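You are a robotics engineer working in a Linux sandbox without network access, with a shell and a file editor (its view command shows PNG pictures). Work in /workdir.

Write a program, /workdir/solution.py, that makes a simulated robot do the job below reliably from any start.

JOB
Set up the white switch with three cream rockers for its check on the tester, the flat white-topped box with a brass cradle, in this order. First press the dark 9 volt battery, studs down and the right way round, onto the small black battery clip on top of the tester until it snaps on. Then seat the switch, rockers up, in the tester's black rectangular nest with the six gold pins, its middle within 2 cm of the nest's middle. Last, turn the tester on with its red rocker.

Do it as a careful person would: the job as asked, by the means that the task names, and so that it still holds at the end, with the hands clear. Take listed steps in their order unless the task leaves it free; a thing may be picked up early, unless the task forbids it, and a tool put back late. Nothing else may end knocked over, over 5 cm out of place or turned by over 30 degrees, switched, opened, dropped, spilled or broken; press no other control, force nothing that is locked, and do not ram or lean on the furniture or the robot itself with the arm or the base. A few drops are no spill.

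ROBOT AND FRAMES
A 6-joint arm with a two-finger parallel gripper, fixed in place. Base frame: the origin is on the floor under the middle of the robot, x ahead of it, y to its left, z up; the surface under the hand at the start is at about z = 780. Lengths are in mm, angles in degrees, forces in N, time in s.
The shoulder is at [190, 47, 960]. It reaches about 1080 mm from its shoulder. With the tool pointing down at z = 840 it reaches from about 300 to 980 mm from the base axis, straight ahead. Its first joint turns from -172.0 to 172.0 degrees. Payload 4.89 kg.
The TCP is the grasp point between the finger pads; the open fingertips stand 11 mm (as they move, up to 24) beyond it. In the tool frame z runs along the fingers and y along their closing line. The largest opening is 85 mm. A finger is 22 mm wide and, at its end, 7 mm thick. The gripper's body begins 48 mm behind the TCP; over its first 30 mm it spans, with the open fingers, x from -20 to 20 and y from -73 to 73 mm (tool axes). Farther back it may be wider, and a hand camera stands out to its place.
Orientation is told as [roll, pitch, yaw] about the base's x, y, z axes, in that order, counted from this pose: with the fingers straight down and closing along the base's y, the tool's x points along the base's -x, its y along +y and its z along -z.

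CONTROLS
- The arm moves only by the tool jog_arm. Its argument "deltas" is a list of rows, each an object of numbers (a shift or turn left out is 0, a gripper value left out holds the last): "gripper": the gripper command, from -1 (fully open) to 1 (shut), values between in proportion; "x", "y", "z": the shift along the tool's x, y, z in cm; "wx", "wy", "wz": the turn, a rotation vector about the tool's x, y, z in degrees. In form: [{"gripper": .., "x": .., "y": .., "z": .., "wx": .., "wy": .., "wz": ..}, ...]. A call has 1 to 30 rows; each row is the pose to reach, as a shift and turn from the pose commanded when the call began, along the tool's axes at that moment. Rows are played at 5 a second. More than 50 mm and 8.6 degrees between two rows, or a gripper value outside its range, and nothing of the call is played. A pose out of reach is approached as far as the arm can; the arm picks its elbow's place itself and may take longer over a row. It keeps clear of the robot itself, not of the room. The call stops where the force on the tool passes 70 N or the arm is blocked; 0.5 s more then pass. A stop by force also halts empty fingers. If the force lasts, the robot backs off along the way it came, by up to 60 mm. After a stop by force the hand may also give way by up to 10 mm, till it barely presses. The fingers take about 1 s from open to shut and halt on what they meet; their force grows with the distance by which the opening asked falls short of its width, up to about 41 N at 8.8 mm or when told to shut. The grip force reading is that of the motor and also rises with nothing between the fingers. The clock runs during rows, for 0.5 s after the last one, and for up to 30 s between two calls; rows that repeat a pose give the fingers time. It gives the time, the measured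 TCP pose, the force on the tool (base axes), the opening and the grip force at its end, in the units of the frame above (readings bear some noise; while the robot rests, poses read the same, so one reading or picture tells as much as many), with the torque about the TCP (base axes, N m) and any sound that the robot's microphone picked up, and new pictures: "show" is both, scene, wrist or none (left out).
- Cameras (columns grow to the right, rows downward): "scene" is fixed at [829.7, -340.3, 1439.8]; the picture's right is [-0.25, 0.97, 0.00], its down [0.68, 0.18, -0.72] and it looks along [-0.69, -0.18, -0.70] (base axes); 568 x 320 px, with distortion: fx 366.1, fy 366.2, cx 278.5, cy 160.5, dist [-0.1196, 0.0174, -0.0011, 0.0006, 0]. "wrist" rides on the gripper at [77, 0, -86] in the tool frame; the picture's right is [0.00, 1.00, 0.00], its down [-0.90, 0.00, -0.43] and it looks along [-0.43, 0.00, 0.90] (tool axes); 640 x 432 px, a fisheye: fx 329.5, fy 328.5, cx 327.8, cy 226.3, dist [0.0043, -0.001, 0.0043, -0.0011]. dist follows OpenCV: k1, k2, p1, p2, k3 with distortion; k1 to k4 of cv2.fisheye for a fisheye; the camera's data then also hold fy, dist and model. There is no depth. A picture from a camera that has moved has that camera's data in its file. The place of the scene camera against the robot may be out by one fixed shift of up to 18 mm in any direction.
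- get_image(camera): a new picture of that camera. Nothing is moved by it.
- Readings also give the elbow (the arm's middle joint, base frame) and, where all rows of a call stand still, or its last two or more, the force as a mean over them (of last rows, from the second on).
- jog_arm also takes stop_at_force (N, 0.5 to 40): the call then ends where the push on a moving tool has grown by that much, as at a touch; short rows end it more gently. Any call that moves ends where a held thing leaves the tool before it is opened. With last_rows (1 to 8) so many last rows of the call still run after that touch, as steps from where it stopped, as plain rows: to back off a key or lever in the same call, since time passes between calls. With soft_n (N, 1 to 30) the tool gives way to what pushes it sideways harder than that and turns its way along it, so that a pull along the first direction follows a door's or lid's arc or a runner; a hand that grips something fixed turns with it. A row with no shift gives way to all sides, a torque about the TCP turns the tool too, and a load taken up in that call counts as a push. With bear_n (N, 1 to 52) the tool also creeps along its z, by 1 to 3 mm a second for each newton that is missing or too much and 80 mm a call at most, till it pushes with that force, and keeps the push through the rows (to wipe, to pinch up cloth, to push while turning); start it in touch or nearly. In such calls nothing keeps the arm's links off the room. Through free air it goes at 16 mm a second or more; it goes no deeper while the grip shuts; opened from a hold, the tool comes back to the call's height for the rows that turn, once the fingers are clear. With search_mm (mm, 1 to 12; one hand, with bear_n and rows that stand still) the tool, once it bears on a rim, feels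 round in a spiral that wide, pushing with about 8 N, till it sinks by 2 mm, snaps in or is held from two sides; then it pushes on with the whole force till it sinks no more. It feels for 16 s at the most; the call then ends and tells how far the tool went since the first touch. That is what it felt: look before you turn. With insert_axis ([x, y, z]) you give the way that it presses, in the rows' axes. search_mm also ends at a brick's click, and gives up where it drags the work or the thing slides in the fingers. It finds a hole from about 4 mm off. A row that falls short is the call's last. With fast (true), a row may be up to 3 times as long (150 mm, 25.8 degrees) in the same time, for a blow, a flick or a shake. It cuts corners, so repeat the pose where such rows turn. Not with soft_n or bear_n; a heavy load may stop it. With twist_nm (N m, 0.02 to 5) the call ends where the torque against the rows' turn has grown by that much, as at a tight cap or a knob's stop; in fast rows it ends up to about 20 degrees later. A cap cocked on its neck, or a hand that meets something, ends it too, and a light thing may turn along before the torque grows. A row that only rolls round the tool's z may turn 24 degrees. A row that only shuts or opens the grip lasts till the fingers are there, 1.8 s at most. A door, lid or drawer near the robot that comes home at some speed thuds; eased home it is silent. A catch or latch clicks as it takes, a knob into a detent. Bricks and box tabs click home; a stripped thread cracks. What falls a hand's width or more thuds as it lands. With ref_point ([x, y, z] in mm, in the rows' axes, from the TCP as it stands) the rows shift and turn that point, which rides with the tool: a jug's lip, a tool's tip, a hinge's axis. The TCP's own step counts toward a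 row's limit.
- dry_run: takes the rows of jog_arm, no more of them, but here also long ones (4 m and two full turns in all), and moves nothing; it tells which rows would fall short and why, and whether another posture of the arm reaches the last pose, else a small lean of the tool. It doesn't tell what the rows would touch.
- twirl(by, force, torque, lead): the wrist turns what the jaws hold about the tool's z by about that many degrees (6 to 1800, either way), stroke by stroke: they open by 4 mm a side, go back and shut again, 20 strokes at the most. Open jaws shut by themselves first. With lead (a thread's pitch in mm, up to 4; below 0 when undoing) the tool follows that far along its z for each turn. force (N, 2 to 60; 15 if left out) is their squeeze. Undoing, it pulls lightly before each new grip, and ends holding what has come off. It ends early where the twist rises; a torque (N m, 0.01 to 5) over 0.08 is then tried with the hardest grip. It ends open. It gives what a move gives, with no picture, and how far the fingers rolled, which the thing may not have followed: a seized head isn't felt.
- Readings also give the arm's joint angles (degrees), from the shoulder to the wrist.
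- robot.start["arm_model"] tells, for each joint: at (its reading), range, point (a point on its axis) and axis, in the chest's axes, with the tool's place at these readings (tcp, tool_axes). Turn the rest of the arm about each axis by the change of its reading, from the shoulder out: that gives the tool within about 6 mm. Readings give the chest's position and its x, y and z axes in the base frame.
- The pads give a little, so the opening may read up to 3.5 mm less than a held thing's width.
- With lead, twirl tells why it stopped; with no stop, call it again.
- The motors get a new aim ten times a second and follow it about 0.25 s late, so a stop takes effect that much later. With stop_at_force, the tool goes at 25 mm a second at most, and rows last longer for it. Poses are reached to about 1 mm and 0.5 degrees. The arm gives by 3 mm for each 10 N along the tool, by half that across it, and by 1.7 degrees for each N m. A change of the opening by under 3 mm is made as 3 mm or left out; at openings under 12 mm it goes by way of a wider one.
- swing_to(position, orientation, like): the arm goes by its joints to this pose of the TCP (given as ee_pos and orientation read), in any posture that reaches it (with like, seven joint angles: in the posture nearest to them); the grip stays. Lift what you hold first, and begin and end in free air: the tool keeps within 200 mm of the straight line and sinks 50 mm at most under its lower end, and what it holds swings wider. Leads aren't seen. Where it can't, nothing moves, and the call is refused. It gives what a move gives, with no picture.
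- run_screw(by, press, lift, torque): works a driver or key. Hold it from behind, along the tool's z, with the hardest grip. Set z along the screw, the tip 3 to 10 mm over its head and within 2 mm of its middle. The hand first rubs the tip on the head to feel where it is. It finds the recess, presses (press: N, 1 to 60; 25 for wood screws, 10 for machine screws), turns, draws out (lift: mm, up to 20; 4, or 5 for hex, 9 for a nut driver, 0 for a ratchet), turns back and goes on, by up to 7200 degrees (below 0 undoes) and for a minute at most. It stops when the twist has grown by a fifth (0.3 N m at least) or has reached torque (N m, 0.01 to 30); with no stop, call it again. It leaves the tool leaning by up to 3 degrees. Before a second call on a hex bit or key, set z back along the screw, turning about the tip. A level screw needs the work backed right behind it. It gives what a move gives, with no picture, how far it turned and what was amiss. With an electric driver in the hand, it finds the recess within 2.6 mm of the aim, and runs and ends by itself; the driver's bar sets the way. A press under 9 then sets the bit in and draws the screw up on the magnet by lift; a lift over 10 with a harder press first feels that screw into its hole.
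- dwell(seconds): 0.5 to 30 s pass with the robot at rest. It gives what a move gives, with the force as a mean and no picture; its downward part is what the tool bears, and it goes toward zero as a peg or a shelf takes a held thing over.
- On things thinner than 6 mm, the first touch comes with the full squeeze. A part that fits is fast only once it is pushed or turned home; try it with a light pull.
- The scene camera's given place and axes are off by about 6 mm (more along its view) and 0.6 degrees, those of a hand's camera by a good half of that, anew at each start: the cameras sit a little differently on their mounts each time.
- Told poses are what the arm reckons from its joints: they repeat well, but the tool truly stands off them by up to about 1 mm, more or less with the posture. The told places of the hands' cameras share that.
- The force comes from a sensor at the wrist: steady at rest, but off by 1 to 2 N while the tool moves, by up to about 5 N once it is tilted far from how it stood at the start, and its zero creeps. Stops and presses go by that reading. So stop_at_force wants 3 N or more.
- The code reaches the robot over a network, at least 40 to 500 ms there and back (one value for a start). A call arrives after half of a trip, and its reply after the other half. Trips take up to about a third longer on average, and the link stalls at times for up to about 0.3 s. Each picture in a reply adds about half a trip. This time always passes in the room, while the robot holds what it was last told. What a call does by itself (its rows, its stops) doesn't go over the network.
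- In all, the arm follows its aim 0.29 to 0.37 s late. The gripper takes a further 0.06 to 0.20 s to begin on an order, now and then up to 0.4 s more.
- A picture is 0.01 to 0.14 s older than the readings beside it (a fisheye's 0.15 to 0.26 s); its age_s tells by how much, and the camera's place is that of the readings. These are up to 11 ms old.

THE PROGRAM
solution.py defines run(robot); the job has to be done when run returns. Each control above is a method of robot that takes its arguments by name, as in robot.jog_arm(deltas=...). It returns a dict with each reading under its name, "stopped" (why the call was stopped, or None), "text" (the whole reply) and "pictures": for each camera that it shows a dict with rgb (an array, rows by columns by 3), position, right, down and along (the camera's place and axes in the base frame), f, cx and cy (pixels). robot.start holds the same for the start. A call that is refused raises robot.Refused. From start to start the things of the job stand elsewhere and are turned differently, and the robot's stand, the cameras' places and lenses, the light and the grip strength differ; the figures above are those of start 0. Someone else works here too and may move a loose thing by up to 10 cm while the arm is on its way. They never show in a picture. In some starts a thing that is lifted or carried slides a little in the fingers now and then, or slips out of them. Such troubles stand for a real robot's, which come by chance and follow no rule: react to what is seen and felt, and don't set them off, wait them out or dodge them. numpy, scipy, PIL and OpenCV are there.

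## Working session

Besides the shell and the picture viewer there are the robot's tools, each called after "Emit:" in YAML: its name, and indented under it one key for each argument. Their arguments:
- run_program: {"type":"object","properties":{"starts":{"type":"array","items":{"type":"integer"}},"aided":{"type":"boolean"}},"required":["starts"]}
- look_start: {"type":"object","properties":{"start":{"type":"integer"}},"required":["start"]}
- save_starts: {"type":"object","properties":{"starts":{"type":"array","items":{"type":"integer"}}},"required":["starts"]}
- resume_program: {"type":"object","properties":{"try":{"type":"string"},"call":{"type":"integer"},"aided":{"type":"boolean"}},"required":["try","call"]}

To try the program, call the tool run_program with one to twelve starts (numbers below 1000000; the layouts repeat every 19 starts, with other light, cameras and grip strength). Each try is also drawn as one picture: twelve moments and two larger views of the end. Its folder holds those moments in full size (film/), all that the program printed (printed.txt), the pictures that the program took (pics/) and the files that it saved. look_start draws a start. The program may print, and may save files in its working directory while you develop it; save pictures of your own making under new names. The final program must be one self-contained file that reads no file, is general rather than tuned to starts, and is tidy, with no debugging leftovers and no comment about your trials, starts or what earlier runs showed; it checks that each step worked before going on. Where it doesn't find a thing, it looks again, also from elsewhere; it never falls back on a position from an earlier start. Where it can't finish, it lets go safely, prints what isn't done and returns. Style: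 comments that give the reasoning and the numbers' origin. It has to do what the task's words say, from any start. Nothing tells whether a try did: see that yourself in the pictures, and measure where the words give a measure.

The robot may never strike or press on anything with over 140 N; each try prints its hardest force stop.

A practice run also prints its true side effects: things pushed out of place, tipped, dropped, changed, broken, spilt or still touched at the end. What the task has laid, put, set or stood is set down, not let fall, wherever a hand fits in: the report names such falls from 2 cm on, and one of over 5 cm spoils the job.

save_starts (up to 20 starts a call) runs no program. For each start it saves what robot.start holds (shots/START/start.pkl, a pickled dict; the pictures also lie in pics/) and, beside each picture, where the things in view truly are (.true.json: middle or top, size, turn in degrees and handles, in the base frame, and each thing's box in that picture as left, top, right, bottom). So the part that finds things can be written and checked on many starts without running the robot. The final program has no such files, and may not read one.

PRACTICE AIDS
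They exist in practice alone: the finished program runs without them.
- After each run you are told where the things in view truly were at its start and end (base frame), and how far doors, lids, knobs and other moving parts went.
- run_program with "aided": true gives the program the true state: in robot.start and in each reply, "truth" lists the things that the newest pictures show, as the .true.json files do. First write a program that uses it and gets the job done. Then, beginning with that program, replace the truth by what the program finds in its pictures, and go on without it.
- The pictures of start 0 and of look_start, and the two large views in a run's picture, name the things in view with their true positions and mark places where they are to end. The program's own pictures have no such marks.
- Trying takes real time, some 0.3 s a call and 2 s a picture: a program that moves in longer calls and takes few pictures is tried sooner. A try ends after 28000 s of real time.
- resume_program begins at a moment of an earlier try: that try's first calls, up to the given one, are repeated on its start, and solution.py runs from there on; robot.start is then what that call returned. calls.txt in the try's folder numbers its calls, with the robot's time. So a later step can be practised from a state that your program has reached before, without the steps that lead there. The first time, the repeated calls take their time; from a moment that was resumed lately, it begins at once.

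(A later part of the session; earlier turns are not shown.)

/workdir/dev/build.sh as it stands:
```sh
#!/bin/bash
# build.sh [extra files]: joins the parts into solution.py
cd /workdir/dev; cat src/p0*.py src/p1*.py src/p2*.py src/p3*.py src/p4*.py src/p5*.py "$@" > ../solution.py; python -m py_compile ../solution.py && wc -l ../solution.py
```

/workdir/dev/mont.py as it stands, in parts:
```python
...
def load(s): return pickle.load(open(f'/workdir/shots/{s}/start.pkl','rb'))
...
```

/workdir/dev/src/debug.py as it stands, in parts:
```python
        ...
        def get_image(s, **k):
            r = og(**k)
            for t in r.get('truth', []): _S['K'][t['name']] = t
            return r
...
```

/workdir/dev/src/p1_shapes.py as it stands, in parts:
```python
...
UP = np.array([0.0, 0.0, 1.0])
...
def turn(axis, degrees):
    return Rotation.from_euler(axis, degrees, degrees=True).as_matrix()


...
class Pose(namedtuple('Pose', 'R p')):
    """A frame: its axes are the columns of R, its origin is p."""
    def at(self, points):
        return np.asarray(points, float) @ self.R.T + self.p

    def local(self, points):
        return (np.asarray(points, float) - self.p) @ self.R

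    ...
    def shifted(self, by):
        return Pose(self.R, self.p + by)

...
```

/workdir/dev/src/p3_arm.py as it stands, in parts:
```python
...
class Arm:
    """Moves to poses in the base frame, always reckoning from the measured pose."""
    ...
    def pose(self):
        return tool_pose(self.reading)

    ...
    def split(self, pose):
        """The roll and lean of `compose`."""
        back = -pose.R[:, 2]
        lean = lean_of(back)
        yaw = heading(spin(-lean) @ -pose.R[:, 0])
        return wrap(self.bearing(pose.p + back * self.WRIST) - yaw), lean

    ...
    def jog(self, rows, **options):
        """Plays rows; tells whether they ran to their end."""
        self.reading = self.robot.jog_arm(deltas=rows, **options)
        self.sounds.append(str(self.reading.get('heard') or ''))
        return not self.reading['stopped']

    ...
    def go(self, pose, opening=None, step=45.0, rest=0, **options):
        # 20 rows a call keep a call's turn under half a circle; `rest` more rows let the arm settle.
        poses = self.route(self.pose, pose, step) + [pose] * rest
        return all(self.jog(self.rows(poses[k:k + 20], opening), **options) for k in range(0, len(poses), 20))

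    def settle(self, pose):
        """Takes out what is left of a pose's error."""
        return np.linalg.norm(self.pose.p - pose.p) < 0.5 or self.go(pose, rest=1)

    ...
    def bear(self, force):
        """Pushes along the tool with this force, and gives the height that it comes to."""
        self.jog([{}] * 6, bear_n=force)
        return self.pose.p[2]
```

```bash
cd /workdir/runs; cut -c1-260 015_start3/dbg.txt | awk '$1>=175 && $1<=225' ; grep -c "" 015_start3/calls.txt; for d in 014_start* 015_start*; do echo $d; awk '/press_battery.*-> on/{f=1} f' $d/dbg.txt | grep "stop_at_force" | grep -v "w 0.0" | cut -c1-100; done
```

```text
175.0       jog {'stop_at_force': 4} [386.9, -487.9, 889.4] F [-0.2, 1.0, 2.9] w 0.0  stopped in row 6: the force on the tool changed by as much a 
175.0   touch [ 385.8 -488.9  865.7] 84.03 -> True  
176.8      jog {'bear_n': 5} [386.9, -488.0, 889.4] F [0.07, 1.05, 4.76] w 0.0   
178.7      jog {'bear_n': 10} [387.1, -488.3, 889.2] F [0.06, 1.58, 9.03] w 0.0   
180.5      jog {'bear_n': 17} [387.1, -487.9, 888.3] F [-0.97, 3.36, 15.4] w 0.0 HEARD snap  
182.4      jog {'bear_n': 5} [387.0, -487.9, 888.4] F [-0.53, 1.26, 6.9] w 0.0   
183.5  press_battery 839.50 -> on  
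186.0    track_tester view25 -> True <[ 418.2 -581.6  816. ] y83.4 t0.0> 
189.4      judge [0.82, 0.83] <[ 432.5 -787.   803.5] y-3.4 t0.0>
189.4   inspect switch [ 432.6 -787.   803.5] <[ 432.6 -787.   803.5] y-3.4 t0.0> -> <[ 432.5 -787.   803.5] y-3.4 t0.0> v26 
189.4  find switch -> None <[ 432.5 -787.   803.5] y-3.4 t0.0>TRUE [433.0, -787.0, 792.0] y177.0 t0 [780.0, 805.0] 
189.4   plan switch -> Plan(w58.0 tcp[ 0.  26.   2.6] a[ 0.  0. -1.] goal<[ 402.2 -650.3  839.5] y83.4 t0.0> h878)  
202.1   pick switch grip58.0 -> True w57.7 f37.1 
206.9   carry <[ 402.2 -650.3  839.5] y83.4 t0.0> 878.50 -> True  
206.9       pattern 0.92
206.9    in_hand  view29 -> <[-26.3   0.    2.7] y90.0 t179.7> moved <[ 0.  -0.5  0.1] y0.0 t0.3> world <[ 403.1 -650.7  879.4] y82.9 t0.4> TRUE [403.0, -651.0, 868.0] y-97.0 t0 [855.0, 881.0] 
206.9    track_tester view29 -> True <[ 417.5 -579.7  816. ] y83.8 t0.0> 
209.8       pattern 0.92
209.8    in_hand  view30 -> <[-26.3   0.    3. ] y90.0 t179.8> moved <[ 0.  -0.5 -0.2] y0.0 t0.2> world <[ 402.5 -648.   857.3] y84.0 t0.2> TRUE [402.0, -648.0, 846.0] y-96.0 t0 [833.0, 859.0] 
209.8    track_tester view30 -> True <[ 417.3 -579.6  816. ] y83.8 t0.0> 
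214.3       jog {'stop_at_force': 4} [376.1, -645.2, 848.4] F [-0.3, 0.7, 2.7] w 57.7  stopped in row 4: the force on the tool changed by as much a 
215.8       pattern 0.92
215.8    in_hand  view31 -> <[-26.6   0.    2.9] y90.0 t179.5> moved <[ 0.  -0.8 -0.1] y0.0 t0.5> world <[ 402.4 -647.7  864.6] y84.0 t0.1> TRUE [402.0, -648.0, 853.0] y-96.0 t0 [840.0, 866.0] 
215.8    track_tester view31 -> True <[ 417.5 -579.4  816. ] y83.8 t0.0> 
217.8       pattern 0.90
217.8    in_hand  view32 -> <[-26.4   0.    2.6] y90.0 t179.5> moved <[ 0.  -0.6  0.2] y0.0 t0.5> world <[ 401.1 -648.8  859.1] y83.5 t0.1> TRUE [401.0, -649.0, 847.0] y-97.0 t0 [835.0, 860.0] 
217.8    track_tester view32 -> True <[ 417.3 -579.8  816. ] y83.7 t0.0> 
221.9       jog {'stop_at_force': 4} [374.9, -645.9, 856.7] F [-0.2, -0.2, 1.6] w 57.7  stopped in row 4: the force on the tool changed by as much a 
223.4       pattern 0.87
223.4    in_hand  view33 -> <[-26.1   0.    2.5] y90.0 t179.2> moved <[ 0.  -0.3  0.3] y0.0 t0.8> world <[ 400.7 -648.3  873.3] y83.5 t0.4> TRUE [401.0, -649.0, 861.0] y-97.0 t0 [849.0, 874.0] 
223.4    track_tester view33 -> True <[ 417.8 -579.7  816. ] y83.8 t0.0> 
188
014_start0
150.7       jog {'stop_at_force': 4} [460.4, -460.8, 842.5] F [0.6, 0.9, 0.6] w 57.6  stopped in row
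014_start11
154.2       jog {'stop_at_force': 4} [330.2, -443.6, 855.4] F [-0.6, 0.2, 1.7] w 57.6  stopped in ro
164.1       jog {'stop_at_force': 4} [330.1, -443.1, 855.5] F [0.6, -0.7, 1.1] w 57.6  stopped in ro
173.9       jog {'stop_at_force': 4} [332.2, -442.9, 854.3] F [-0.3, -0.6, -0.7] w 57.6  stopped in 
181.9       jog {'stop_at_force': 4} [329.9, -442.8, 855.4] F [-0.3, -0.2, 1.3] w 57.6  stopped in r
191.6       jog {'stop_at_force': 4} [330.3, -444.3, 855.2] F [0.5, 0.3, 2.1] w 57.6  stopped in row
212.3       jog {'stop_at_force': 4} [426.3, -860.0, 805.2] F [0.9, -0.9, 0.9] w 57.6  stopped in ro
254.7       jog {'stop_at_force': 4} [325.3, -442.1, 854.4] F [0.1, -0.2, 1.9] w 57.6  stopped in ro
264.7       jog {'stop_at_force': 4} [325.2, -442.8, 854.5] F [-0.1, -0.2, 1.3] w 57.6  stopped in r
274.9       jog {'stop_at_force': 4} [327.0, -442.4, 846.3] F [0.4, 1.3, 0.6] w 57.6  stopped in row
282.1       jog {'stop_at_force': 4} [324.8, -442.1, 854.2] F [0.4, 0.0, 2.0] w 57.6  stopped in row
292.4       jog {'stop_at_force': 4} [326.2, -442.3, 847.1] F [0.8, 2.6, -0.3] w 57.6  stopped in ro
301.1       jog {'stop_at_force': 4} [325.5, -441.8, 845.1] F [0.2, -0.6, 1.5] w 57.6  stopped in ro
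014_start2
198.9       jog {'stop_at_force': 4} [527.5, -514.7, 842.0] F [0.2, 0.1, 0.8] w 58.0  stopped in row
014_start5
179.7       jog {'stop_at_force': 4} [348.4, -635.5, 842.8] F [0.0, 0.1, -0.1] w 57.6  stopped in ro
014_start8
158.7       jog {'stop_at_force': 4} [501.4, -577.4, 842.2] F [0.3, 0.1, 0.5] w 57.5  stopped in row
014_start9
015_start10
268.7       jog {'stop_at_force': 4} [489.0, -454.5, 847.0] F [0.5, 0.2, 0.5] w 57.6  stopped in row
276.1       jog {'stop_at_force': 4} [489.9, -455.0, 848.7] F [0.5, -1.0, -1.2] w 57.6  stopped in r
288.4       jog {'stop_at_force': 4} [490.5, -454.7, 842.3] F [0.3, -0.3, 0.3] w 57.6  stopped in ro
015_start12
187.1       jog {'stop_at_force': 4} [452.7, -512.3, 841.8] F [0.2, -0.6, 1.1] w 57.6  stopped in ro
015_start13
168.8       jog {'stop_at_force': 4} [525.5, -556.8, 845.7] F [-0.2, -0.2, -0.4] w 57.6  stopped in 
015_start3
214.3       jog {'stop_at_force': 4} [376.1, -645.2, 848.4] F [-0.3, 0.7, 2.7] w 57.7  stopped in ro
221.9       jog {'stop_at_force': 4} [374.9, -645.9, 856.7] F [-0.2, -0.2, 1.6] w 57.7  stopped in r
229.5       jog {'stop_at_force': 4} [374.5, -644.4, 856.6] F [-1.1, 0.3, 2.1] w 57.7  stopped in ro
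238.5       jog {'stop_at_force': 4} [376.6, -645.7, 847.4] F [-0.6, -1.3, 0.2] w 57.7  stopped in r
243.8       jog {'stop_at_force': 4} [375.7, -644.5, 848.9] F [-0.9, -0.6, 1.7] w 57.7  stopped in r
261.9       jog {'stop_at_force': 4} [434.1, -761.7, 806.5] F [-0.3, 0.6, 2.3] w 57.7  stopped in ro
297.2       jog {'stop_at_force': 4} [428.7, -651.4, 843.0] F [0.2, 0.5, 2.5] w 57.7  stopped in row
015_start4
198.0       jog {'stop_at_force': 4} [418.9, -514.0, 856.8] F [0.4, 0.6, 1.0] w 57.6  stopped in row
212.6       jog {'stop_at_force': 4} [419.5, -514.5, 842.9] F [-0.1, 0.9, 1.0] w 57.6  stopped in ro
015_start6
170.1       jog {'stop_at_force': 4} [600.2, -533.1, 856.2] F [0.0, -0.1, 0.4] w 57.6  stopped in ro
182.1       jog {'stop_at_force': 4} [599.6, -532.4, 842.1] F [1.0, 0.3, 0.5] w 57.6  stopped in row
015_start7
197.6       jog {'stop_at_force': 4} [466.9, -568.5, 854.4] F [0.0, 0.7, 0.0] w 57.6  stopped in row
206.0       jog {'stop_at_force': 4} [466.3, -569.5, 854.3] F [0.9, -0.1, -0.1] w 57.6  stopped in r
214.5       jog {'stop_at_force': 4} [465.6, -567.4, 854.8] F [0.5, -0.2, 0.8] w 57.6  stopped in ro
224.9       jog {'stop_at_force': 4} [466.9, -570.4, 842.1] F [0.2, 0.5, 0.9] w 57.6  stopped in row
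015_start9
205.8       jog {'stop_at_force': 4} [643.2, -572.0, 847.6] F [0.8, -1.3, 1.6] w 57.6  stopped in ro
213.6       jog {'stop_at_force': 4} [643.3, -571.8, 844.5] F [1.0, 0.3, 0.3] w 57.6  stopped in row
```

```bash
cd /workdir/runs; head -3 015_start3/calls.txt; awk 'NR>=112 && NR<=135' 015_start3/calls.txt | cut -c1-220; cat ../dev/sol.py; ls ../dev ../dev/src; python - <<E
import json
d=json.load(open('/workdir/shots/3/pics/000_scene.true.json')) if __import__('os').path.exists('/workdir/shots/3/pics/000_scene.true.json') else None
print(d)
E
ls /workdir/shots/3 /workdir/shots/3/*
```

```text
1 8.8 s jog_arm
2 8.9 s get_image
3 13.3 s jog_arm
112 215.8 s jog_arm
113 215.8 s get_image
114 217.8 s jog_arm
115 217.8 s get_image
116 219.6 s jog_arm
117 220.7 s jog_arm
118 221.9 s jog_arm
119 223.4 s jog_arm
120 223.6 s get_image
121 226.3 s jog_arm
122 226.4 s get_image
123 228.3 s jog_arm
124 229.5 s jog_arm
125 231.1 s jog_arm
126 231.2 s get_image
127 233.7 s jog_arm
128 233.8 s get_image
129 235.7 s jog_arm
130 236.8 s jog_arm
131 238.5 s jog_arm
132 239.9 s jog_arm
133 240.0 s get_image
134 242.1 s jog_arm
135 243.8 s jog_arm
import pickle, time, glob, sys
exec(''.join(open(f).read() for f in sorted(glob.glob('/workdir/dev/src/p*.py'))))
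np.set_printoptions(precision=1,suppress=True,linewidth=160)
B,S,TE='9 volt battery','white triple switch','continuity tester'
def loadviews(run):
    out=[]
    fh=open(glob.glob(f'/workdir/runs/{run}/views.pkl' if '_' in run else f'/workdir/runs/{run}*/views.pkl')[0],'rb'); L=[]
    try:
        while 1:
            d=pickle.load(fh); L+=d if isinstance(d,list) else [d]
    except EOFError: pass
    for d in L:
        pic={**d['pic'],'rgb':cv2.imdecode(d['pic']['rgb'],1)}
        v=View(pic,d['reading'],d['mount']); v.poses={{B:BATTERY,S:SWITCH,TE:TESTER}[n]:Pose(*p) for n,p in d['poses'].items()}; v.truth=d['truth']; v.clock=d['reading']['clock']
        out.append(v)
    return out
def f(x): return None if x is None else f'<{x.p} y{x.yaw:.1f} t{slant(x.R[:, 2]):.1f}>'
class Fake:
    Refused=Exception
    def __init__(s,n=1): s.start=pickle.load(open(f'/workdir/shots/{n}/start.pkl','rb'))
    def dry_run(s,**k): return {'text':''}
def overlay(v,items,behind=(),sc=1.5,crop=None):
    im=v.rgb[...,::-1].copy()
    im=cv2.resize(im,None,fx=sc,fy=sc,interpolation=cv2.INTER_CUBIC)
    for sh,p in items:
        u,px,n,o=find_edges(v,sh,p,behind,2.5)
        for q,k in zip(px,o): cv2.circle(im,tuple(((q+.5)*sc-.5).round().astype(int)),1,(0,255,0) if abs(k)<1.2 else (0,0,255),-1)
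    if crop:
        u,w=((v.pixels(items[-1][1].p)+.5)*sc).astype(int); im=cv2.copyMakeBorder(im,*[crop]*4,0); u=np.clip(u,0,im.shape[1]-2*crop); w=np.clip(w,0,im.shape[0]-2*crop); im=im[w:w+2*crop,u:u+2*crop]
    return im
def sheetof(ims,n,out='/workdir/dev/a.png'):
    ims=list(ims)
    while len(ims)%n: ims.append(ims[0]*0)
    cv2.imwrite(out,np.vstack([np.hstack(ims[i:i+n]) for i in range(0,len(ims),n)]))
../dev:
a.png
aided1.py
b.png
base.py
build.sh
c.png
cam.py
ed.py
m0.npy
m_scene0.png
m_scene1.png
m_wrist0.png
m_wrist1.png
mont.py
mount19.npy
mount20.npy
mount21.npy
mount22.npy
mount23.npy
mount24.npy
mount25.npy
mount26.npy
mount27.npy
mount28.npy
mountb19.npy
mountb20.npy
mountb21.npy
mountb22.npy
mountb23.npy
mountb24.npy
mountb25.npy
mountb26.npy
mountb27.npy
mountb28.npy
pv.py
show.sh
sol.py
src
src_v1
t1.py
t2.py
t3.py
t4.py
t5.py
t6.py
tile.py
u1.py
u2.py
u3.py
w1.py
w2.py
w3.py
w4.py
w5.py
x1.py
x2.py
x3.py
x4.py
x5.py
x6.py

../dev/src:
debug.py
p0_head.py
p1_shapes.py
p2_vision.py
p3_arm.py
p4_things.py
p5_job.py
{'time_s': 0.0, 'things': [{'name': 'continuity tester', 'centre': [418.0, -580.0, 810.0], 'size': [220.0, 140.0, 60.0], 'yaw': 84.0, 'tilt': 0, 'foot_top_z': [780.0, 840.0], 'box': [157, 168, 229, 262]}, {'name': 'white triple switch', 'centre': [433.0, -787.0, 792.0], 'size': [58.0, 100.0, 25.0], 'yaw': 177.0, 'tilt': 0, 'foot_top_z': [780.0, 805.0], 'box': [175, 133, 198, 163]}, {'name': 'tester nest', 'top': [403.0, -649.0, 816.0], 'size': [61.0, 103.0], 'yaw': 84.0}, {'name': 'tester power switch', 'centre': [474.0, -502.0, 819.0], 'moves': 'turns', 'axis': [-0.99, 0.11, 0.0], 'pivot': [474.0, -502.0, 818.0], 'now': -7.0, 'shut_open': [-7.0, 7.0], 'box': [166, 237, 172, 247]}, {'name': 'white cable', 'centre': [-150.0, -804.0, 792.0],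 'corners': [[-192.0, -868.0, 814.0], [-70.0, -870.0, 795.0], [-87.0, -756.0, 781.0], [-223.0, -690.0, 781.0]], 'top_z': 816.0, 'box': [362, 95, 407, 137]}, {'name': 'light blue cable', 'centre': [-109.0, -776.0, 788.0], 'corners': [[-95.0, -925.0, 788.0], [-95.0, -925.0, 788.0], [-142.0, -676.0, 782.0], [-197.0, -671.0, 782.0]], 'top_z': 803.0, 'box': [364, 94, 393, 144]}, {'name': 'pliers handle', 'centre': [-75.0, -703.0, 789.0], 'moves': 'turns', 'axis': [0.0, 0.0, 1.0], 'pivot': [-42.0, -757.0, 789.0], 'now': 0.0, 'shut_open': [0.0, 30.0], 'box': [350, 122, 401, 171]}, {'name': 'dark blue cable', 'centre': [-160.0, -852.0, 783.0], 'corners': [[-144.0, -963.0, 782.0], [-114.0, -927.0, 783.0], [-209.0, -773.0, 782.0], [-251.0, -771.0, 782.0]], 'top_z': 785.0, 'box': [369, 86, 400, 118]}, {'name': 'dark red cable', 'centre': [-189.0, -863.0, 788.0], 'corners': [[-178.0, -935.0, 794.0], [-160.0, -808.0, 786.0], [-190.0, -814.0, 784.0], [-225.0, -922.0, 788.0]], 'top_z': 797.0}, {'name': 'orange combination pliers', 'centre': [-45.0, -713.0, 789.0], 'size': [203.0, 58.0, 18.0], 'yaw': -69.0, 'tilt': 0, 'foot_top_z': [780.0, 798.0], 'box': [352, 121, 395, 178]}, {'name': 'royal blue cable', 'centre': [-223.0, -902.0, 802.0], 'corners': [[-262.0, -982.0, 810.0], [-157.0, -841.0, 803.0], [-224.0, -816.0, 782.0], [-342.0, -976.0, 808.0]], 'top_z': 815.0, 'box': [391, 68, 424, 114]}, {'name': 'royal blue wire coil', 'centre': [-210.0, -912.0, 804.0], 'corners': [[-227.0, -995.0, 795.0], [-146.0, -883.0, 795.0], [-202.0, -847.0, 803.0], [-280.0, -964.0, 809.0]], 'top_z': 817.0, 'box': [382, 72, 419, 108]}, {'name': 'black wire coil', 'centre': [-224.0, -904.0, 801.0], 'corners': [[-240.0, -967.0, 798.0], [-176.0, -864.0, 790.0], [-216.0, -849.0, 797.0], [-275.0, -957.0, 808.0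]], 'top_z': 814.0, 'box': [394, 76, 415, 108]}, {'name': 'short red wire', 'centre': [-15.0, -870.0, 782.0], 'size': [40.0, 8.0, 4.0], 'yaw': 177.0, 'tilt': 0, 'foot_top_z': [780.0, 784.0]}, {'name': 'dark red wire coil', 'centre': [-114.0, -937.0, 787.0], 'corners': [[-145.0, -996.0, 785.0], [-37.0, -930.0, 791.0], [-61.0, -887.0, 791.0], [-189.0, -946.0, 792.0]], 'top_z': 796.0, 'box': [346, 78, 393, 105]}, {'name': 'white cable', 'centre': [-171.0, -929.0, 782.0], 'corners': [[-264.0, -1011.0, 784.0], [-49.0, -891.0, 781.0], [-101.0, -870.0, 781.0], [-277.0, -1007.0, 782.0]], 'top_z': 784.0, 'box': [355, 81, 394, 109]}]}
/workdir/shots/3/start.pkl

/workdir/shots/3:
pics
start.pkl

/workdir/shots/3/pics:
000_scene.json
000_scene.png
000_scene.true.json
000_wrist.json
000_wrist.png
000_wrist.true.json
```

```bash
cd /workdir/dev; awk '$2>=206 && $2<=215' ../runs/015_start3/calls.txt; cat > e1.py <<'E'


def experiment(robot):
    arm = Arm(robot)
    class J: pass
    j = J(); j.arm = arm; _S['job'] = j
    global _P
    out = open('probe.txt', 'w')
    _P = lambda *a: None
    hover = arm.pose
    hover = Pose(hover.R, np.r_[hover.p[:2], 861.0])
    def probe(dx, dy, dyaw=0):
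        start = Pose(turn('z', dyaw) @ hover.R, hover.at([dx, dy, 0]))
        arm.go(start, rest=2); arm.settle(start)
        r0 = robot.dwell(seconds=0.5); arm.reading = r0
        off = hover.local(arm.pose.p)
        arm.go(start.shifted(-UP * 24), step=1.5, stop_at_force=4)
        z = arm.pose.p[2]
        arm.bear(5)
        r = robot.dwell(seconds=0.5); arm.reading = r
        F = np.array(r['wrist_force']) - r0['wrist_force']; T = (np.array(r['torque']) - r0['torque']) * 1000
        Fl, Tl = F @ hover.R, T @ hover.R
        print('cmd %.1f %.1f %.1f' % (dx, dy, dyaw), 'at', np.round(off[:2], 1), 'z %.1f -> %.1f' % (z, arm.pose.p[2]), 'end', np.round(hover.local(arm.pose.p)[:2], 1), 'F', np.round(Fl, 1), 'T', np.round(Tl), 'contact', np.round(np.array([-Tl[1], Tl[0]]) / Fl[2]), file=out, flush=True)
        arm.go(Pose(arm.pose.R, np.r_[arm.pose.p[:2], 861.0]), step=10)
    for dy in (0, -1, 1, -2, 2, -3, 3):
        for dx in (0, -1.5, 1.5):
            probe(dx, dy)
    for dx in (-3, 3):
        for dy in (-1, 0, 1):
            probe(dx, dy)
E
./build.sh src/debug.py e1.py
```

```text
105 206.9 s jog_arm
106 206.9 s get_image
107 209.8 s jog_arm
108 209.8 s get_image
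109 211.6 s jog_arm
110 212.6 s jog_arm
111 214.3 s jog_arm
1463 ../solution.py
```

Emit:
resume_program:
  try: "015_start3"
  call: 108
  aided: true

```text
start 3: the program ran to its end; ended at 450 s after 181 calls; force stops 0; side effects: triple switch is still touched; picture: runs/016_start3/film.png
truly, at the start (base frame, mm): continuity tester middle [418.0, -580.0, 810.0], turned 84.0 degrees; white triple switch middle [433.0, -787.0, 792.0], turned 177.0 degrees; tester nest top [403.0, -649.0, 816.0], turned 84.0 degrees; tester power switch middle [474.0, -502.0, 819.0], turned to -7.0 degrees (shut -7.0, open 7.0); white cable middle [-150.0, -804.0, 792.0]; light blue cable middle [-109.0, -776.0, 788.0]; pliers handle middle [-75.0, -703.0, 789.0], turned to 0.0 degrees (shut 0.0, open 30.0); dark blue cable middle [-160.0, -852.0, 783.0]; dark red cable middle [-189.0, -863.0, 788.0]; orange combination pliers middle [-45.0, -713.0, 789.0], turned -69.0 degrees; royal blue cable middle [-223.0, -902.0, 802.0]; royal blue wire coil middle [-210.0, -912.0, 804.0]; black wire coil middle [-224.0, -904.0, 801.0]; short red wire middle [-15.0, -870.0, 782.0], turned 177.0 degrees; dark red wire coil middle [-114.0, -937.0, 787.0]; white cable middle [-171.0, -929.0, 782.0]
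truly, at the end (base frame, mm): continuity tester middle [418.0, -580.0, 810.0], turned 84.0 degrees; white triple switch middle [399.0, -646.0, 845.0], turned -96.0 degrees; tester nest top [403.0, -649.0, 816.0], turned 84.0 degrees; tester power switch middle [474.0, -502.0, 819.0], turned to -7.0 degrees (shut -7.0, open 7.0); white switch third rocker middle [379.0, -644.0, 857.0], turned to 7.0 degrees (shut -7.0, open 7.0); white switch second rocker middle [399.0, -646.0, 857.0], turned to 7.0 degrees (shut -7.0, open 7.0); white switch first rocker middle [418.0, -648.0, 857.0], turned to -7.0 degrees (shut -7.0, open 7.0); 9 volt battery middle [386.0, -489.0, 841.0], turned 84.0 degrees; single-stripped white lead middle [237.0, -765.0, 782.0], turned 102.0 degrees; cream surface socket middle [558.0, -749.0, 800.0], turned -174.0 degrees; clear-handled screwdriver middle [195.0, -784.0, 788.0], turned -73.0 degrees; single-stripped blue lead middle [220.0, -812.0, 782.0], turned 89.0 degrees; hooked white wire middle [274.0, -861.0, 782.0], turned 29.0 degrees; half-stripped blue wire middle [189.0, -846.0, 782.0], turned 94.0 degrees; short green wire middle [363.0, -933.0, 808.0], turned -170.0 degrees; green insulation offcut middle [204.0, -881.0, 782.0], turned 97.0 degrees
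truly, parts that move: tester power switch turns from -7 (shut) to 7 (open) degrees: -7 at the start, -7 to -7 on the way, -7 at the end; pliers handle turns from 0 (shut) to 30 (open) degrees: 0 at the start, 0 to 0 on the way, 0 at the end; white switch third rocker turns from -7 (shut) to 7 (open) degrees: 7 at the start, 7 to 7 on the way, 7 at the end; white switch second rocker turns from -7 (shut) to 7 (open) degrees: 7 at the start, 7 to 7 on the way, 7 at the end; white switch first rocker turns from -7 (shut) to 7 (open) degrees: -7 at the start, -7 to -7 on the way, -7 at the end
```

```bash
cd /workdir/runs; cat 016_start3/probe.txt
```

```text
cmd 0.0 0.0 0.0 at [ 0.1 -0.2] z 848.2 -> 848.0 end [ 0.3 -0.3] F [ 0.6  1.5 -4.7] T [144. -65.  39.] contact [-14. -31.]
cmd -1.5 0.0 0.0 at [-1.8  0.6] z 856.4 -> 852.2 end [-1.5  0.5] F [ 0.3  0.8 -0.9] T [107. -31. -41.] contact [ -35. -119.]
cmd 1.5 0.0 0.0 at [ 1.8 -0.4] z 856.7 -> 856.6 end [ 1.5 -0.6] F [ 0.3 -0.7 -3.7] T [-146.  -45.   -9.] contact [-12.  39.]
cmd 0.0 -1.0 0.0 at [ 0.7 -0.6] z 856.2 -> 852.9 end [ 0.4 -0.7] F [ 0.1  0.1 -0.7] T [20. -2. -0.] contact [ -3. -28.]
cmd -1.5 -1.0 0.0 at [-1.2 -0.9] z 842.5 -> 842.5 end [-1.2 -1. ] F [-0.3  0.5 -4.1] T [ -5.  51. -20.] contact [12.  1.]
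cmd 1.5 -1.0 0.0 at [ 1.9 -0.6] z 856.6 -> 856.6 end [ 1.9 -0.6] F [ 0.8  0.6 -3.9] T [  37. -125.  -10.] contact [-32. -10.]
cmd 0.0 1.0 0.0 at [-0.1  1.2] z 849.3 -> 849.3 end [-0.1  1.3] F [ 0.1  0.5 -2. ] T [ 68. -17. -20.] contact [ -9. -34.]
cmd -1.5 1.0 0.0 at [-1.1  1.2] z 855.6 -> 851.3 end [-1.7  0.5] F [ 0.3 -0.9 -1. ] T [-146.  -45.  -19.] contact [-45. 145.]
cmd 1.5 1.0 0.0 at [1.5 0.7] z 856.5 -> 856.5 end [1.4 0.9] F [-0.2 -0.1 -5. ] T [-55.  56. -10.] contact [11. 11.]
cmd 0.0 -2.0 0.0 at [-0.7 -2.5] z 849.1 -> 849.0 end [ 0.3 -2.2] F [-0.3 -0.1 -3.7] T [-56.  46. -10.] contact [12. 15.]
cmd -1.5 -2.0 0.0 at [-1.7 -2. ] z 856.0 -> 852.1 end [-1.6 -2.3] F [ 0.1  0.3 -1.1] T [ 39. -14. -30.] contact [-13. -35.]
cmd 1.5 -2.0 0.0 at [ 1.2 -2. ] z 856.6 -> 856.6 end [ 1.6 -2.2] F [ 0.  -0.6 -2.9] T [-140.    5.  -19.] contact [ 2. 48.]
cmd 0.0 2.0 0.0 at [-0.1  2. ] z 849.2 -> 849.1 end [0.3 2.4] F [-0.8  1.1 -2.5] T [205. 129.  -1.] contact [ 52. -82.]
cmd -1.5 2.0 0.0 at [-1.9  2.5] z 855.8 -> 851.9 end [-1.7  2.5] F [ 0.6 -0.9 -0.2] T [-148.  -65.  -39.] contact [-318.  724.]
cmd 1.5 2.0 0.0 at [1.6 1.6] z 856.5 -> 856.4 end [2.6 2. ] F [ 0.3  0.9 -4.4] T [ 60.  -6. -20.] contact [ -1. -14.]
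cmd 0.0 -3.0 0.0 at [-0.3 -3.3] z 849.2 -> 849.0 end [-0.2 -3.1] F [ 0.2  0.4 -4. ] T [-24. -38. -10.] contact [-9.  6.]
cmd -1.5 -3.0 0.0 at [-2.2 -3. ] z 856.3 -> 852.9 end [-1.7 -3.1] F [ 0.7 -0.3 -0.3] T [ -52. -115.  -20.] contact [-378.  172.]
cmd 1.5 -3.0 0.0 at [ 1.5 -2.9] z 856.6 -> 856.6 end [ 1.1 -3.3] F [ 0.3  2.6 -5.9] T [232.   6. -32.] contact [  1. -39.]
cmd 0.0 3.0 0.0 at [-0.2  3.1] z 849.5 -> 849.4 end [0.1 2.7] F [-1.1  0.4 -4.1] T [ 85. 142. -21.] contact [ 35. -21.]
cmd -1.5 3.0 0.0 at [-2.   3.8] z 855.8 -> 855.8 end [-2.   2.8] F [-0.1  0.  -3.6] T [ -33. -117.  -20.] contact [-33.   9.]
cmd 1.5 3.0 0.0 at [1.1 3. ] z 856.4 -> 856.4 end [1.1 2.9] F [-0.4  0.5 -3.4] T [ 16.  59. -20.] contact [17. -5.]
cmd -3.0 -1.0 0.0 at [-2.7 -1.4] z 856.0 -> 855.8 end [-2.6 -2. ] F [-0.3  1.2 -4.2] T [ 210. -103.  -31.] contact [-24. -50.]
cmd -3.0 0.0 0.0 at [-2.9  0.3] z 856.2 -> 856.0 end [-3.1 -0.2] F [ 0.5 -0.1 -4.3] T [ -20. -189.  -30.] contact [-44.   5.]
cmd -3.0 1.0 0.0 at [-2.8  0.6] z 855.9 -> 855.8 end [-2.7  1.2] F [ 0.3  1.6 -4. ] T [ 168. -118.  -11.] contact [-30. -42.]
cmd 3.0 -1.0 0.0 at [ 3.2 -1.1] z 856.6 -> 856.6 end [ 3.5 -0.7] F [ 0.1  0.5 -2.8] T [ 27. -33. -20.] contact [-12.  -9.]
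cmd 3.0 0.0 0.0 at [3.3 0.2] z 856.5 -> 856.5 end [ 3.1 -0.1] F [ 0.8  0.3 -4.5] T [  58. -117.  -10.] contact [-26. -13.]
cmd 3.0 1.0 0.0 at [3.4 0.9] z 856.5 -> 856.5 end [3.3 1.1] F [ 0.8  0.3 -4.1] T [ 11. -82. -10.] contact [-20.  -3.]
```

```bash
cd /workdir/runs; python - <<'E'
import glob,re
for f in sorted(glob.glob('01[0-5]_*/dbg.txt')+glob.glob('00*/dbg.txt')):
    L=open(f).read().split('\n'); out=[]; prev=''
    for l in L:
        if 'pick ' in l: out.append('|'+l.split()[2][:3])
        m=re.search(r'moved <\[(.*?)\] y\S+ t(\S+)>',l)
        if m:
            v=[float(x) for x in m.group(1).split()]
            if abs(v[2])>1.5 or float(m.group(2))>1.5: out.append('%.0f/%.0f'%(v[2],float(m.group(2))))
        if 'left the tool' in l: out.append('LOST')
    print(f.split('/')[0],' '.join(out))
E
```

```text
013_start1 |bat |bat |swi |swi
014_start0 |bat 2/0 1/3 |swi -2/2
014_start11 |bat |swi |swi
014_start2 |bat |bat |swi
014_start5 |bat -4/0 -4/0 |swi LOST |swi -1/3 -2/3
014_start8 |bat -2/0 |swi -3/4 -3/4
014_start9 |bat LOST |bat |bat -21/13 LOST |bat |bat
015_start10 |bat -4/0 -4/0 |swi LOST |swi LOST |swi
015_start12 |bat |swi
015_start13 |bat |swi
015_start3 |bat |bat -29/0 |swi |swi
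015_start4 |bat |bat |swi
015_start6 |bat |swi
015_start7 |bat -2/0 |bat |swi
015_start9 |bat |bat -2/0 -31/0 -2/0 |swi -5/10 -5/8 -8/11
```

```bash
cd /workdir/runs; grep -B6 -A12 -- "-29\.\|-28\.[5-9]\]" 015_start3/dbg.txt | cut -c1-230 | head -50; echo; awk '$1>=125' 015_start9/dbg.txt | grep -v "track_tester\|pattern" | cut -c1-230
```

```text
126.2  press_battery 839.50 -> wrong  
126.2   plan battery -> Plan(w26.0 tcp[ 0.   0.  11.9] a[ 0.  0. -1.] goal<[ 386.3 -488.   844. ] y-96.0 t0.0> h872)  
135.8   pick battery grip26.0 -> True w25.9 f37.5 
143.3   carry <[ 386.3 -488.   844. ] y-96.0 t0.0> 871.55 -> True  
143.3    in_hand  view18 -> <[-0.6  0.  11.9] y-90.0 t180.0> moved <[-0.  -0.   0.4] y-0.0 t0.0> world <[ 386.2 -488.1  872. ] y-96.1 t0.2> TRUE [386.0, -488.0, 870.0] y84.0 t0 [847.0, 893.0] 
143.3    track_tester view18 -> True <[ 417.4 -580.   816. ] y83.8 t0.0> 
145.5    in_hand  view19 -> <[-0.6 -0.  40.9] y-90.0 t180.0> moved <[  0.   -0.  -28.7] y-0.0 t0.0> world <[ 385.9 -489.3  825.2] y-96.1 t0.2> TRUE [386.0, -489.0, 853.0] y84.0 t0 [829.0, 876.0] 
145.5    track_tester view19 -> True <[ 417.5 -580.3  816. ] y83.9 t0.0> 
154.8    in_hand  view20 -> <[-0.7  0.  12.5] y-90.0 t180.0> moved <[-0.   0.1 -0.2] y-0.0 t0.0> world <[ 386.  -489.3  871.8] y-96.1 t0.3> TRUE [386.0, -489.0, 870.0] y84.0 t0 [847.0, 894.0] 
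154.8    track_tester view20 -> True <[ 417.3 -580.1  816. ] y83.9 t0.0> 
156.9    in_hand  view21 -> <[-0.6 -0.1 12. ] y-90.0 t180.0> moved <[ 0.1 -0.   0.2] y-0.0 t0.0> world <[ 385.9 -489.1  854.9] y-96.1 t0.3> TRUE [386.0, -489.0, 853.0] y84.0 t0 [830.0, 877.0] 
156.9    track_tester view21 -> True <[ 417.2 -580.   816. ] y83.9 t0.0> 
162.4       jog {'stop_at_force': 4} [385.1, -488.8, 856.3] F [0.1, 0.4, 1.8] w 25.9  stopped in row 7: the force on the tool changed by as much a 
162.4   set_down battery <[ 386.3 -488.   844. ] y-96.0 t0.0> -> True  
165.1  move battery -> True  [1.5s]
166.5    track_tester view22 -> True <[ 417.4 -580.1  816. ] y84.0 t0.0> 
169.9      judge [0.91] <[ 385.8 -488.9  843.9] y-95.4 t0.0>
169.9   inspect battery [ 385.5 -489.   844. ] <[ 385.5 -489.   844. ] y-96.1 t0.0> -> <[ 385.8 -488.9  843.9] y-95.4 t0.0> v23 
169.9  find battery -> None <[ 385.8 -488.9  843.9] y-95.4 t0.0>TRUE [386.0, -489.0, 843.0] y84.0 t0 [819.0, 866.0] 

131.9   carry <[ 536.1 -440.4  844. ] y-71.9 t0.0> 871.24 -> True  
131.9    in_hand  view18 -> <[ 0.1  0.1 14.3] y-90.0 t180.0> moved <[-0.1 -0.1 -2.1] y0.0 t0.0> world <[ 535.9 -440.5  869. ] y-71.9 t0.2> TRUE [536.0, -441.0, 868.0] y108.0 t1 [845.0, 892.0] 
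134.1    in_hand  view19 -> <[-0.   0.1 43.2] y-90.0 t180.0> moved <[ -0.1   0.1 -31. ] y0.0 t0.0> world <[ 536.3 -441.8  825.4] y-72.0 t0.2> TRUE [536.0, -442.0, 854.0] y108.0 t1 [830.0, 877.0] 
142.6    in_hand  view20 -> <[ 0.1  0.4 14.2] y-90.0 t180.0> moved <[-0.4 -0.1 -2.1] y0.0 t0.0> world <[ 535.5 -441.3  872.6] y-71.5 t0.4> TRUE [535.0, -442.0, 872.0] y108.0 t1 [849.0, 895.0] 
144.8    in_hand  view21 -> <[ 0.8  0.1 13.1] y-90.0 t180.0> moved <[-0.1 -0.8 -0.9] y-0.0 t0.0> world <[ 534.9 -442.1  854.7] y-72.0 t0.1> TRUE [535.0, -442.0, 853.0] y108.0 t1 [830.0, 876.0] 
150.0       jog {'stop_at_force': 4} [537.0, -441.1, 857.1] F [0.1, -0.4, 1.2] w 26.0  stopped in row 6: the force on the tool changed by as much a 
150.0   set_down battery <[ 536.1 -440.4  844. ] y-71.9 t0.0> -> True  
152.6  move battery -> True  [1.5s]
157.5      judge [0.9] <[ 536.  -441.   843.4] y-71.0 t0.0>
157.5   inspect battery [ 535.8 -441.4  844. ] <[ 535.8 -441.4  844. ] y-72.0 t0.0> -> <[ 536.  -441.   843.4] y-71.0 t0.0> v23 
157.5  find battery -> None <[ 536.  -441.   843.4] y-71.0 t0.0>TRUE [536.0, -441.0, 843.0] y108.0 t0 [819.0, 866.0] 
157.5  sits_in battery <[87.1 41.2 28. ] y0.0 t0.0> 1.80 4 -> True  
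162.8       jog {'stop_at_force': 4} [536.4, -439.9, 889.5] F [0.1, -0.3, 1.1] w 0.0  stopped in row 8: the force on the tool changed by as much a 
162.8   touch [ 536.  -441.   865.2] 108.11 -> True  
164.7      jog {'bear_n': 5} [536.6, -440.2, 889.4] F [-0.31, -0.05, 4.13] w 0.0   
166.6      jog {'bear_n': 10} [536.3, -440.5, 889.4] F [-0.48, 0.14, 9.27] w 0.0   
168.4      jog {'bear_n': 17} [536.8, -440.3, 889.2] F [-0.67, 0.3, 15.97] w 0.0   
170.3      jog {'bear_n': 25} [536.8, -440.1, 888.2] F [-2.4, 3.85, 23.32] w 0.0 HEARD snap  
172.2      jog {'bear_n': 5} [536.8, -440.1, 888.3] F [-0.76, 1.11, 7.72] w 0.0   
173.2  press_battery 839.60 -> on  
179.3      judge [0.85, 0.84] <[ 228.9 -651.5  803.5] y-3.1 t0.0>
179.3   inspect switch [ 228.9 -651.7  803.5] <[ 228.9 -651.7  803.5] y-3.1 t0.0> -> <[ 228.9 -651.5  803.5] y-3.1 t0.0> v26 
179.3  find switch -> None <[ 228.9 -651.5  803.5] y-3.1 t0.0>TRUE [229.0, -652.0, 792.0] y177.0 t0 [780.0, 805.0] 
179.3   plan switch -> Plan(w58.0 tcp[  0.  -26.    2.6] a[ 0.  0. -1.] goal<[ 616.7 -579.2  839.5] y108.2 t0.0> h878)  
192.0   pick switch grip58.0 -> True w57.6 f27.5 
197.6   carry <[ 616.7 -579.2  839.5] y108.2 t0.0> 878.50 -> True  
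197.6    in_hand  view29 -> <[27.   0.   8.3] y90.0 t169.7> moved <[ 0.   0.5 -5.3] y0.0 t10.3> world <[ 616.4 -578.7  871.8] y108.2 t10.3> TRUE [618.0, -578.0, 861.0] y-72.0 t8 [842.0, 880.0] 
200.0    in_hand  view30 -> <[27.7  0.   8.1] y90.0 t171.6> moved <[ 0.   1.1 -5.1] y0.0 t8.4> world <[ 615.4 -581.3  859.1] y108.2 t2.1> TRUE [616.0, -581.0, 848.0] y-72.0 t3 [833.0, 863.0] 
205.8       jog {'stop_at_force': 4} [643.2, -572.0, 847.6] F [0.8, -1.3, 1.6] w 57.6  stopped in row 4: the force on the tool changed by as much a 
207.3    in_hand  view31 -> <[27.3  0.  11.4] y90.0 t168.6> moved <[ 0.   0.8 -8.4] y0.0 t11.4> world <[ 615.3 -580.   859.2] y108.2 t3.1> TRUE [617.0, -580.0, 849.0] y-72.0 t4 [833.0, 864.0] 
213.6       jog {'stop_at_force': 4} [643.3, -571.8, 844.5] F [1.0, 0.3, 0.3] w 57.6  stopped in row 9: the force on the tool changed by as much a 
213.6   set_down switch <[ 616.7 -579.2  839.5] y108.2 t0.0> -> True  [1.7s]
216.3  move switch -> True  [2.6s]
221.9      judge [0.83] <[ 616.2 -580.2  839.4] y108.4 t0.0>
221.9   inspect switch [ 615.6 -580.3  839.5] <[ 615.6 -580.3  839.5] y108.0 t0.0> -> <[ 616.2 -580.2  839.4] y108.4 t0.0> v33 
221.9  find switch -> None <[ 616.2 -580.2  839.4] y108.4 t0.0>TRUE [616.0, -581.0, 828.0] y-72.0 t0 [816.0, 841.0] 
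221.9  sits_in switch <[-70.    8.   23.5] y0.0 t0.0> 4 4 -> True  
230.7       jog {'stop_at_force': 4} [620.0, -408.8, 844.9] F [0.0, -0.5, 0.9] w 0.0 HEARD click stopped in row 8: the force on the tool changed by as much a 
230.7   touch [ 619.1 -407.3  821. ] 198.00 -> True  
233.4   lamp_is_lit -> True  
233.4  switch_on -> None  
233.4  put_down -> None  
```

```bash
cd /workdir/dev; cat > e1.py <<'E'


def experiment(robot):
    arm = Arm(robot)
    class J: pass
    j = J(); j.arm = arm; _S['job'] = j
    global _P
    out = open('probe.txt', 'w')
    _P = lambda *a: None
    hover = arm.pose
    hover = Pose(hover.R, np.r_[hover.p[:2], 861.0])
    def tr():
        r = robot.get_image(camera='wrist')
        return [(t['centre'], t['yaw'], t['tilt']) for t in r['truth'] if t['name'] in ('white triple switch', 'continuity tester')]
    def probe(dx, dy, dyaw=0):
        start = Pose(turn('z', dyaw) @ hover.R, hover.at([dx, dy, 0]))
        arm.go(start, rest=2); arm.settle(start)
        off = hover.local(arm.pose.p)
        arm.go(start.shifted(-UP * 24), step=1.5, stop_at_force=4)
        z = arm.pose.p[2]; t = arm.reading['clock']
        arm.jog([{}] * 3, bear_n=6, search_mm=3)
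        print('cmd %.1f %.1f %.1f' % (dx, dy, dyaw), 'at', np.round(off[:2], 1), 'z %.1f -> %.1f' % (z, arm.pose.p[2]), 'end', np.round(hover.local(arm.pose.p)[:2], 1), 'dt %.1f' % (arm.reading['clock'] - t), arm.reading['stopped'], tr(), file=out, flush=True)
        print('   ', arm.reading['text'][:300].replace('\n', ' | '), file=out)
        arm.go(Pose(arm.pose.R, np.r_[arm.pose.p[:2], 861.0]), step=10)
    for dx, dy in ((1.5, 0), (-2.5, 0), (1.5, -2), (0, 1), (-3, -2), (2.5, 1), (-0.5, -2.5), (-2, 1)):
        probe(dx, dy)
E
./build.sh src/debug.py e1.py
```

```text
1459 ../solution.py
```

Emit:
resume_program:
  try: "015_start3"
  call: 108
  aided: true

```text
start 3: the program ran to its end; ended at 286 s after 44 calls; force stops 0; side effects: triple switch is still touched; picture: runs/017_start3/film.png
truly, at the start (base frame, mm): continuity tester middle [418.0, -580.0, 810.0], turned 84.0 degrees; white triple switch middle [433.0, -787.0, 792.0], turned 177.0 degrees; tester nest top [403.0, -649.0, 816.0], turned 84.0 degrees; tester power switch middle [474.0, -502.0, 819.0], turned to -7.0 degrees (shut -7.0, open 7.0); white cable middle [-150.0, -804.0, 792.0]; light blue cable middle [-109.0, -776.0, 788.0]; pliers handle middle [-75.0, -703.0, 789.0], turned to 0.0 degrees (shut 0.0, open 30.0); dark blue cable middle [-160.0, -852.0, 783.0]; dark red cable middle [-189.0, -863.0, 788.0]; orange combination pliers middle [-45.0, -713.0, 789.0], turned -69.0 degrees; royal blue cable middle [-223.0, -902.0, 802.0]; royal blue wire coil middle [-210.0, -912.0, 804.0]; black wire coil middle [-224.0, -904.0, 801.0]; short red wire middle [-15.0, -870.0, 782.0], turned 177.0 degrees; dark red wire coil middle [-114.0, -937.0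, 787.0]; white cable middle [-171.0, -929.0, 782.0]
truly, at the end (base frame, mm): continuity tester middle [419.0, -580.0, 810.0], turned 84.0 degrees; white triple switch middle [405.0, -649.0, 847.0], turned -95.0 degrees; tester power switch middle [475.0, -502.0, 819.0], turned to -7.0 degrees (shut -7.0, open 7.0); white switch third rocker middle [386.0, -647.0, 858.0], turned to 7.0 degrees (shut -7.0, open 7.0); white switch second rocker middle [405.0, -649.0, 859.0], turned to 7.0 degrees (shut -7.0, open 7.0); white switch first rocker middle [425.0, -651.0, 859.0], turned to -7.0 degrees (shut -7.0, open 7.0); 9 volt battery middle [387.0, -490.0, 841.0], turned 84.0 degrees; single-stripped white lead middle [237.0, -765.0, 782.0], turned 102.0 degrees; cream surface socket middle [558.0, -749.0, 800.0], turned -174.0 degrees; clear-handled screwdriver middle [195.0, -784.0, 788.0], turned -73.0 degrees; single-stripped blue lead middle [220.0, -812.0, 782.0], turned 89.0 degrees; hooked white wire middle [274.0, -861.0, 782.0], turned 29.0 degrees; half-stripped blue wire middle [189.0, -846.0, 782.0], turned 94.0 degrees; short green wire middle [363.0, -933.0, 808.0], turned -170.0 degrees; green insulation offcut middle [204.0, -881.0, 782.0], turned 97.0 degrees; short green wire middle [360.0, -959.0, 808.0], turned -172.0 degrees
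truly, parts that move: tester power switch turns from -7 (shut) to 7 (open) degrees: -7 at the start, -7 to -7 on the way, -7 at the end; pliers handle turns from 0 (shut) to 30 (open) degrees: 0 at the start, 0 to 0 on the way, 0 at the end; white switch third rocker turns from -7 (shut) to 7 (open) degrees: 7 at the start, 7 to 7 on the way, 7 at the end; white switch second rocker turns from -7 (shut) to 7 (open) degrees: 7 at the start, 7 to 7 on the way, 7 at the end; white switch first rocker turns from -7 (shut) to 7 (open) degrees: -7 at the start, -7 to -7 on the way, -7 at the end
```

```bash
cd /workdir/runs; cat 017_start3/probe.txt
```

```text
cmd 1.5 0.0 0.0 at [1.1 0.2] z 856.7 -> 847.9 end [0.5 0.1] dt 3.3 stopped in row 3: it sank and bears again, or is held from two sides; the commanded pose is now the measured one [([418.0, -580.0, 810.0], 84.0, 0), ([401.0, -648.0, 834.0], -96.0, 1)]
    clock: 217.2 | ee_pos: [375.6, -644.9, 847.9] | orientation: [-0.8, -0.4, -6.0] | wrist_force: [-0.4, 0.7, 3.3] | mean force: [-0.17, 1.16, 5.21] | torque: [-0.16, -0.05, 0.02] | gripper_width: 57.7 | finger_force: 36.9 | joint angles: [-74.7, 38.8, 0.0, 82.4, 122.0, 89.9, -68.7] | elbow: [136.9, -255.2, 1290.9] | join
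cmd -2.5 0.0 0.0 at [-2.4 -0.1] z 856.6 -> 847.6 end [-1.  0.] dt 3.9 stopped in row 3: it sank and bears again, or is held from two sides; the commanded pose is now the measured one [([418.0, -580.0, 810.0], 84.0, 0), ([403.0, -648.0, 833.0], -96.0, 1)]
    clock: 225.2 | ee_pos: [377.1, -645.1, 847.6] | orientation: [-1.1, 0.1, -6.1] | wrist_force: [-0.6, 0.3, 1.7] | mean force: [-0.8, 0.51, 4.96] | torque: [-0.02, -0.1, 0.04] | gripper_width: 57.7 | finger_force: 36.5 | joint angles: [-74.4, 38.9, 0.0, 82.3, 122.2, 90.5, -68.3] | elbow: [139.1, -254.9, 1291.2] | joints 
cmd 1.5 -2.0 0.0 at [ 1.1 -2.2] z 856.6 -> 842.5 end [-0.2 -1. ] dt 5.0 stopped in row 3: it sank and bears again, or is held from two sides; the commanded pose is now the measured one [([418.0, -580.0, 810.0], 84.0, 0), ([402.0, -649.0, 828.0], -96.0, 0)]
    clock: 235.3 | ee_pos: [376.2, -646.0, 842.5] | orientation: [0.1, -0.4, -6.1] | wrist_force: [-0.7, 0.0, 2.3] | mean force: [-0.95, 0.22, 5.26] | torque: [0.07, -0.08, 0.02] | gripper_width: 57.7 | finger_force: 36.8 | joint angles: [-74.8, 39.6, 0.0, 81.7, 121.3, 89.6, -68.7] | elbow: [137.9, -259.0, 1288.2] | joints
cmd 0.0 1.0 0.0 at [0.7 1. ] z 849.3 -> 842.5 end [-0.7 -0.7] dt 5.6 stopped in row 3: it sank and bears again, or is held from two sides; the commanded pose is now the measured one [([418.0, -580.0, 810.0], 84.0, 0), ([403.0, -649.0, 829.0], -96.0, 0)]
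    clock: 247.1 | ee_pos: [376.7, -645.8, 842.5] | orientation: [-0.1, -0.4, -6.2] | wrist_force: [-0.6, 1.0, 1.3] | mean force: [-0.94, 0.29, 5.85] | torque: [-0.15, -0.07, 0.01] | gripper_width: 57.7 | finger_force: 37.1 | joint angles: [-74.7, 39.5, 0.0, 81.8, 121.6, 89.6, -68.6] | elbow: [138.0, -259.1, 1287.9] | join
cmd -3.0 -2.0 0.0 at [-2.7 -1.9] z 856.6 -> 842.7 end [-2.2 -1.3] dt 4.5 stopped in row 3: it sank and bears again, or is held from two sides; the commanded pose is now the measured one [([418.0, -580.0, 810.0], 84.0, 0), ([404.0, -649.0, 828.0], -96.0, 0)]
    clock: 255.6 | ee_pos: [378.2, -646.5, 842.7] | orientation: [0.0, 0.0, -6.1] | wrist_force: [0.2, 0.8, 2.6] | mean force: [-0.53, 0.83, 4.9] | torque: [-0.03, 0.01, 0.01] | gripper_width: 57.7 | finger_force: 36.9 | joint angles: [-74.5, 39.7, 0.0, 81.3, 121.1, 90.0, -68.4] | elbow: [139.2, -260.0, 1287.0] | joints al
cmd 2.5 1.0 0.0 at [2.5 0.6] z 856.5 -> 848.5 end [0.3 0.7] dt 4.6 stopped in row 3: it sank and bears again, or is held from two sides; the commanded pose is now the measured one [([418.0, -580.0, 810.0], 84.0, 0), ([402.0, -648.0, 834.0], -96.0, 1)]
    clock: 264.4 | ee_pos: [375.9, -644.3, 848.5] | orientation: [-1.1, -0.4, -6.2] | wrist_force: [-0.7, 0.6, 1.9] | mean force: [-0.41, 0.89, 5.72] | torque: [-0.15, -0.02, 0.0] | gripper_width: 57.7 | finger_force: 36.9 | joint angles: [-74.6, 38.6, 0.0, 82.7, 122.5, 90.1, -68.5] | elbow: [137.0, -253.9, 1292.0] | joint
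cmd -0.5 -2.5 0.0 at [ 0.1 -2.5] z 849.2 -> 842.6 end [ 0.3 -1.1] dt 3.9 stopped in row 3: it sank and bears again, or is held from two sides; the commanded pose is now the measured one [([418.0, -580.0, 810.0], 84.0, 0), ([402.0, -649.0, 829.0], -96.0, 0)]
    clock: 274.5 | ee_pos: [375.7, -646.1, 842.6] | orientation: [0.0, -0.3, -6.1] | wrist_force: [-0.4, -0.1, 1.9] | mean force: [-0.04, 1.28, 6.38] | torque: [0.02, -0.06, 0.01] | gripper_width: 57.7 | finger_force: 36.7 | joint angles: [-74.8, 39.5, 0.0, 81.7, 121.4, 89.7, -68.7] | elbow: [137.9, -258.9, 1287.9] | joint
cmd -2.0 1.0 0.0 at [-1.9  0.8] z 848.8 -> 842.4 end [-3.4 -0.8] dt 5.1 stopped in row 3: it sank and bears again, or is held from two sides; the commanded pose is now the measured one [([419.0, -581.0, 810.0], 84.0, 0), ([405.0, -649.0, 829.0], -95.0, 0)]
    clock: 284.6 | ee_pos: [379.4, -646.2, 842.4] | orientation: [-0.1, -0.5, -5.3] | wrist_force: [-0.1, 0.1, 3.3] | mean force: [-1.46, -0.56, 5.95] | torque: [-0.06, 0.05, 0.01] | gripper_width: 57.7 | finger_force: 37.2 | joint angles: [-74.6, 39.7, 0.0, 81.4, 121.4, 89.6, -69.2] | elbow: [139.0, -260.2, 1287.1] | join
```

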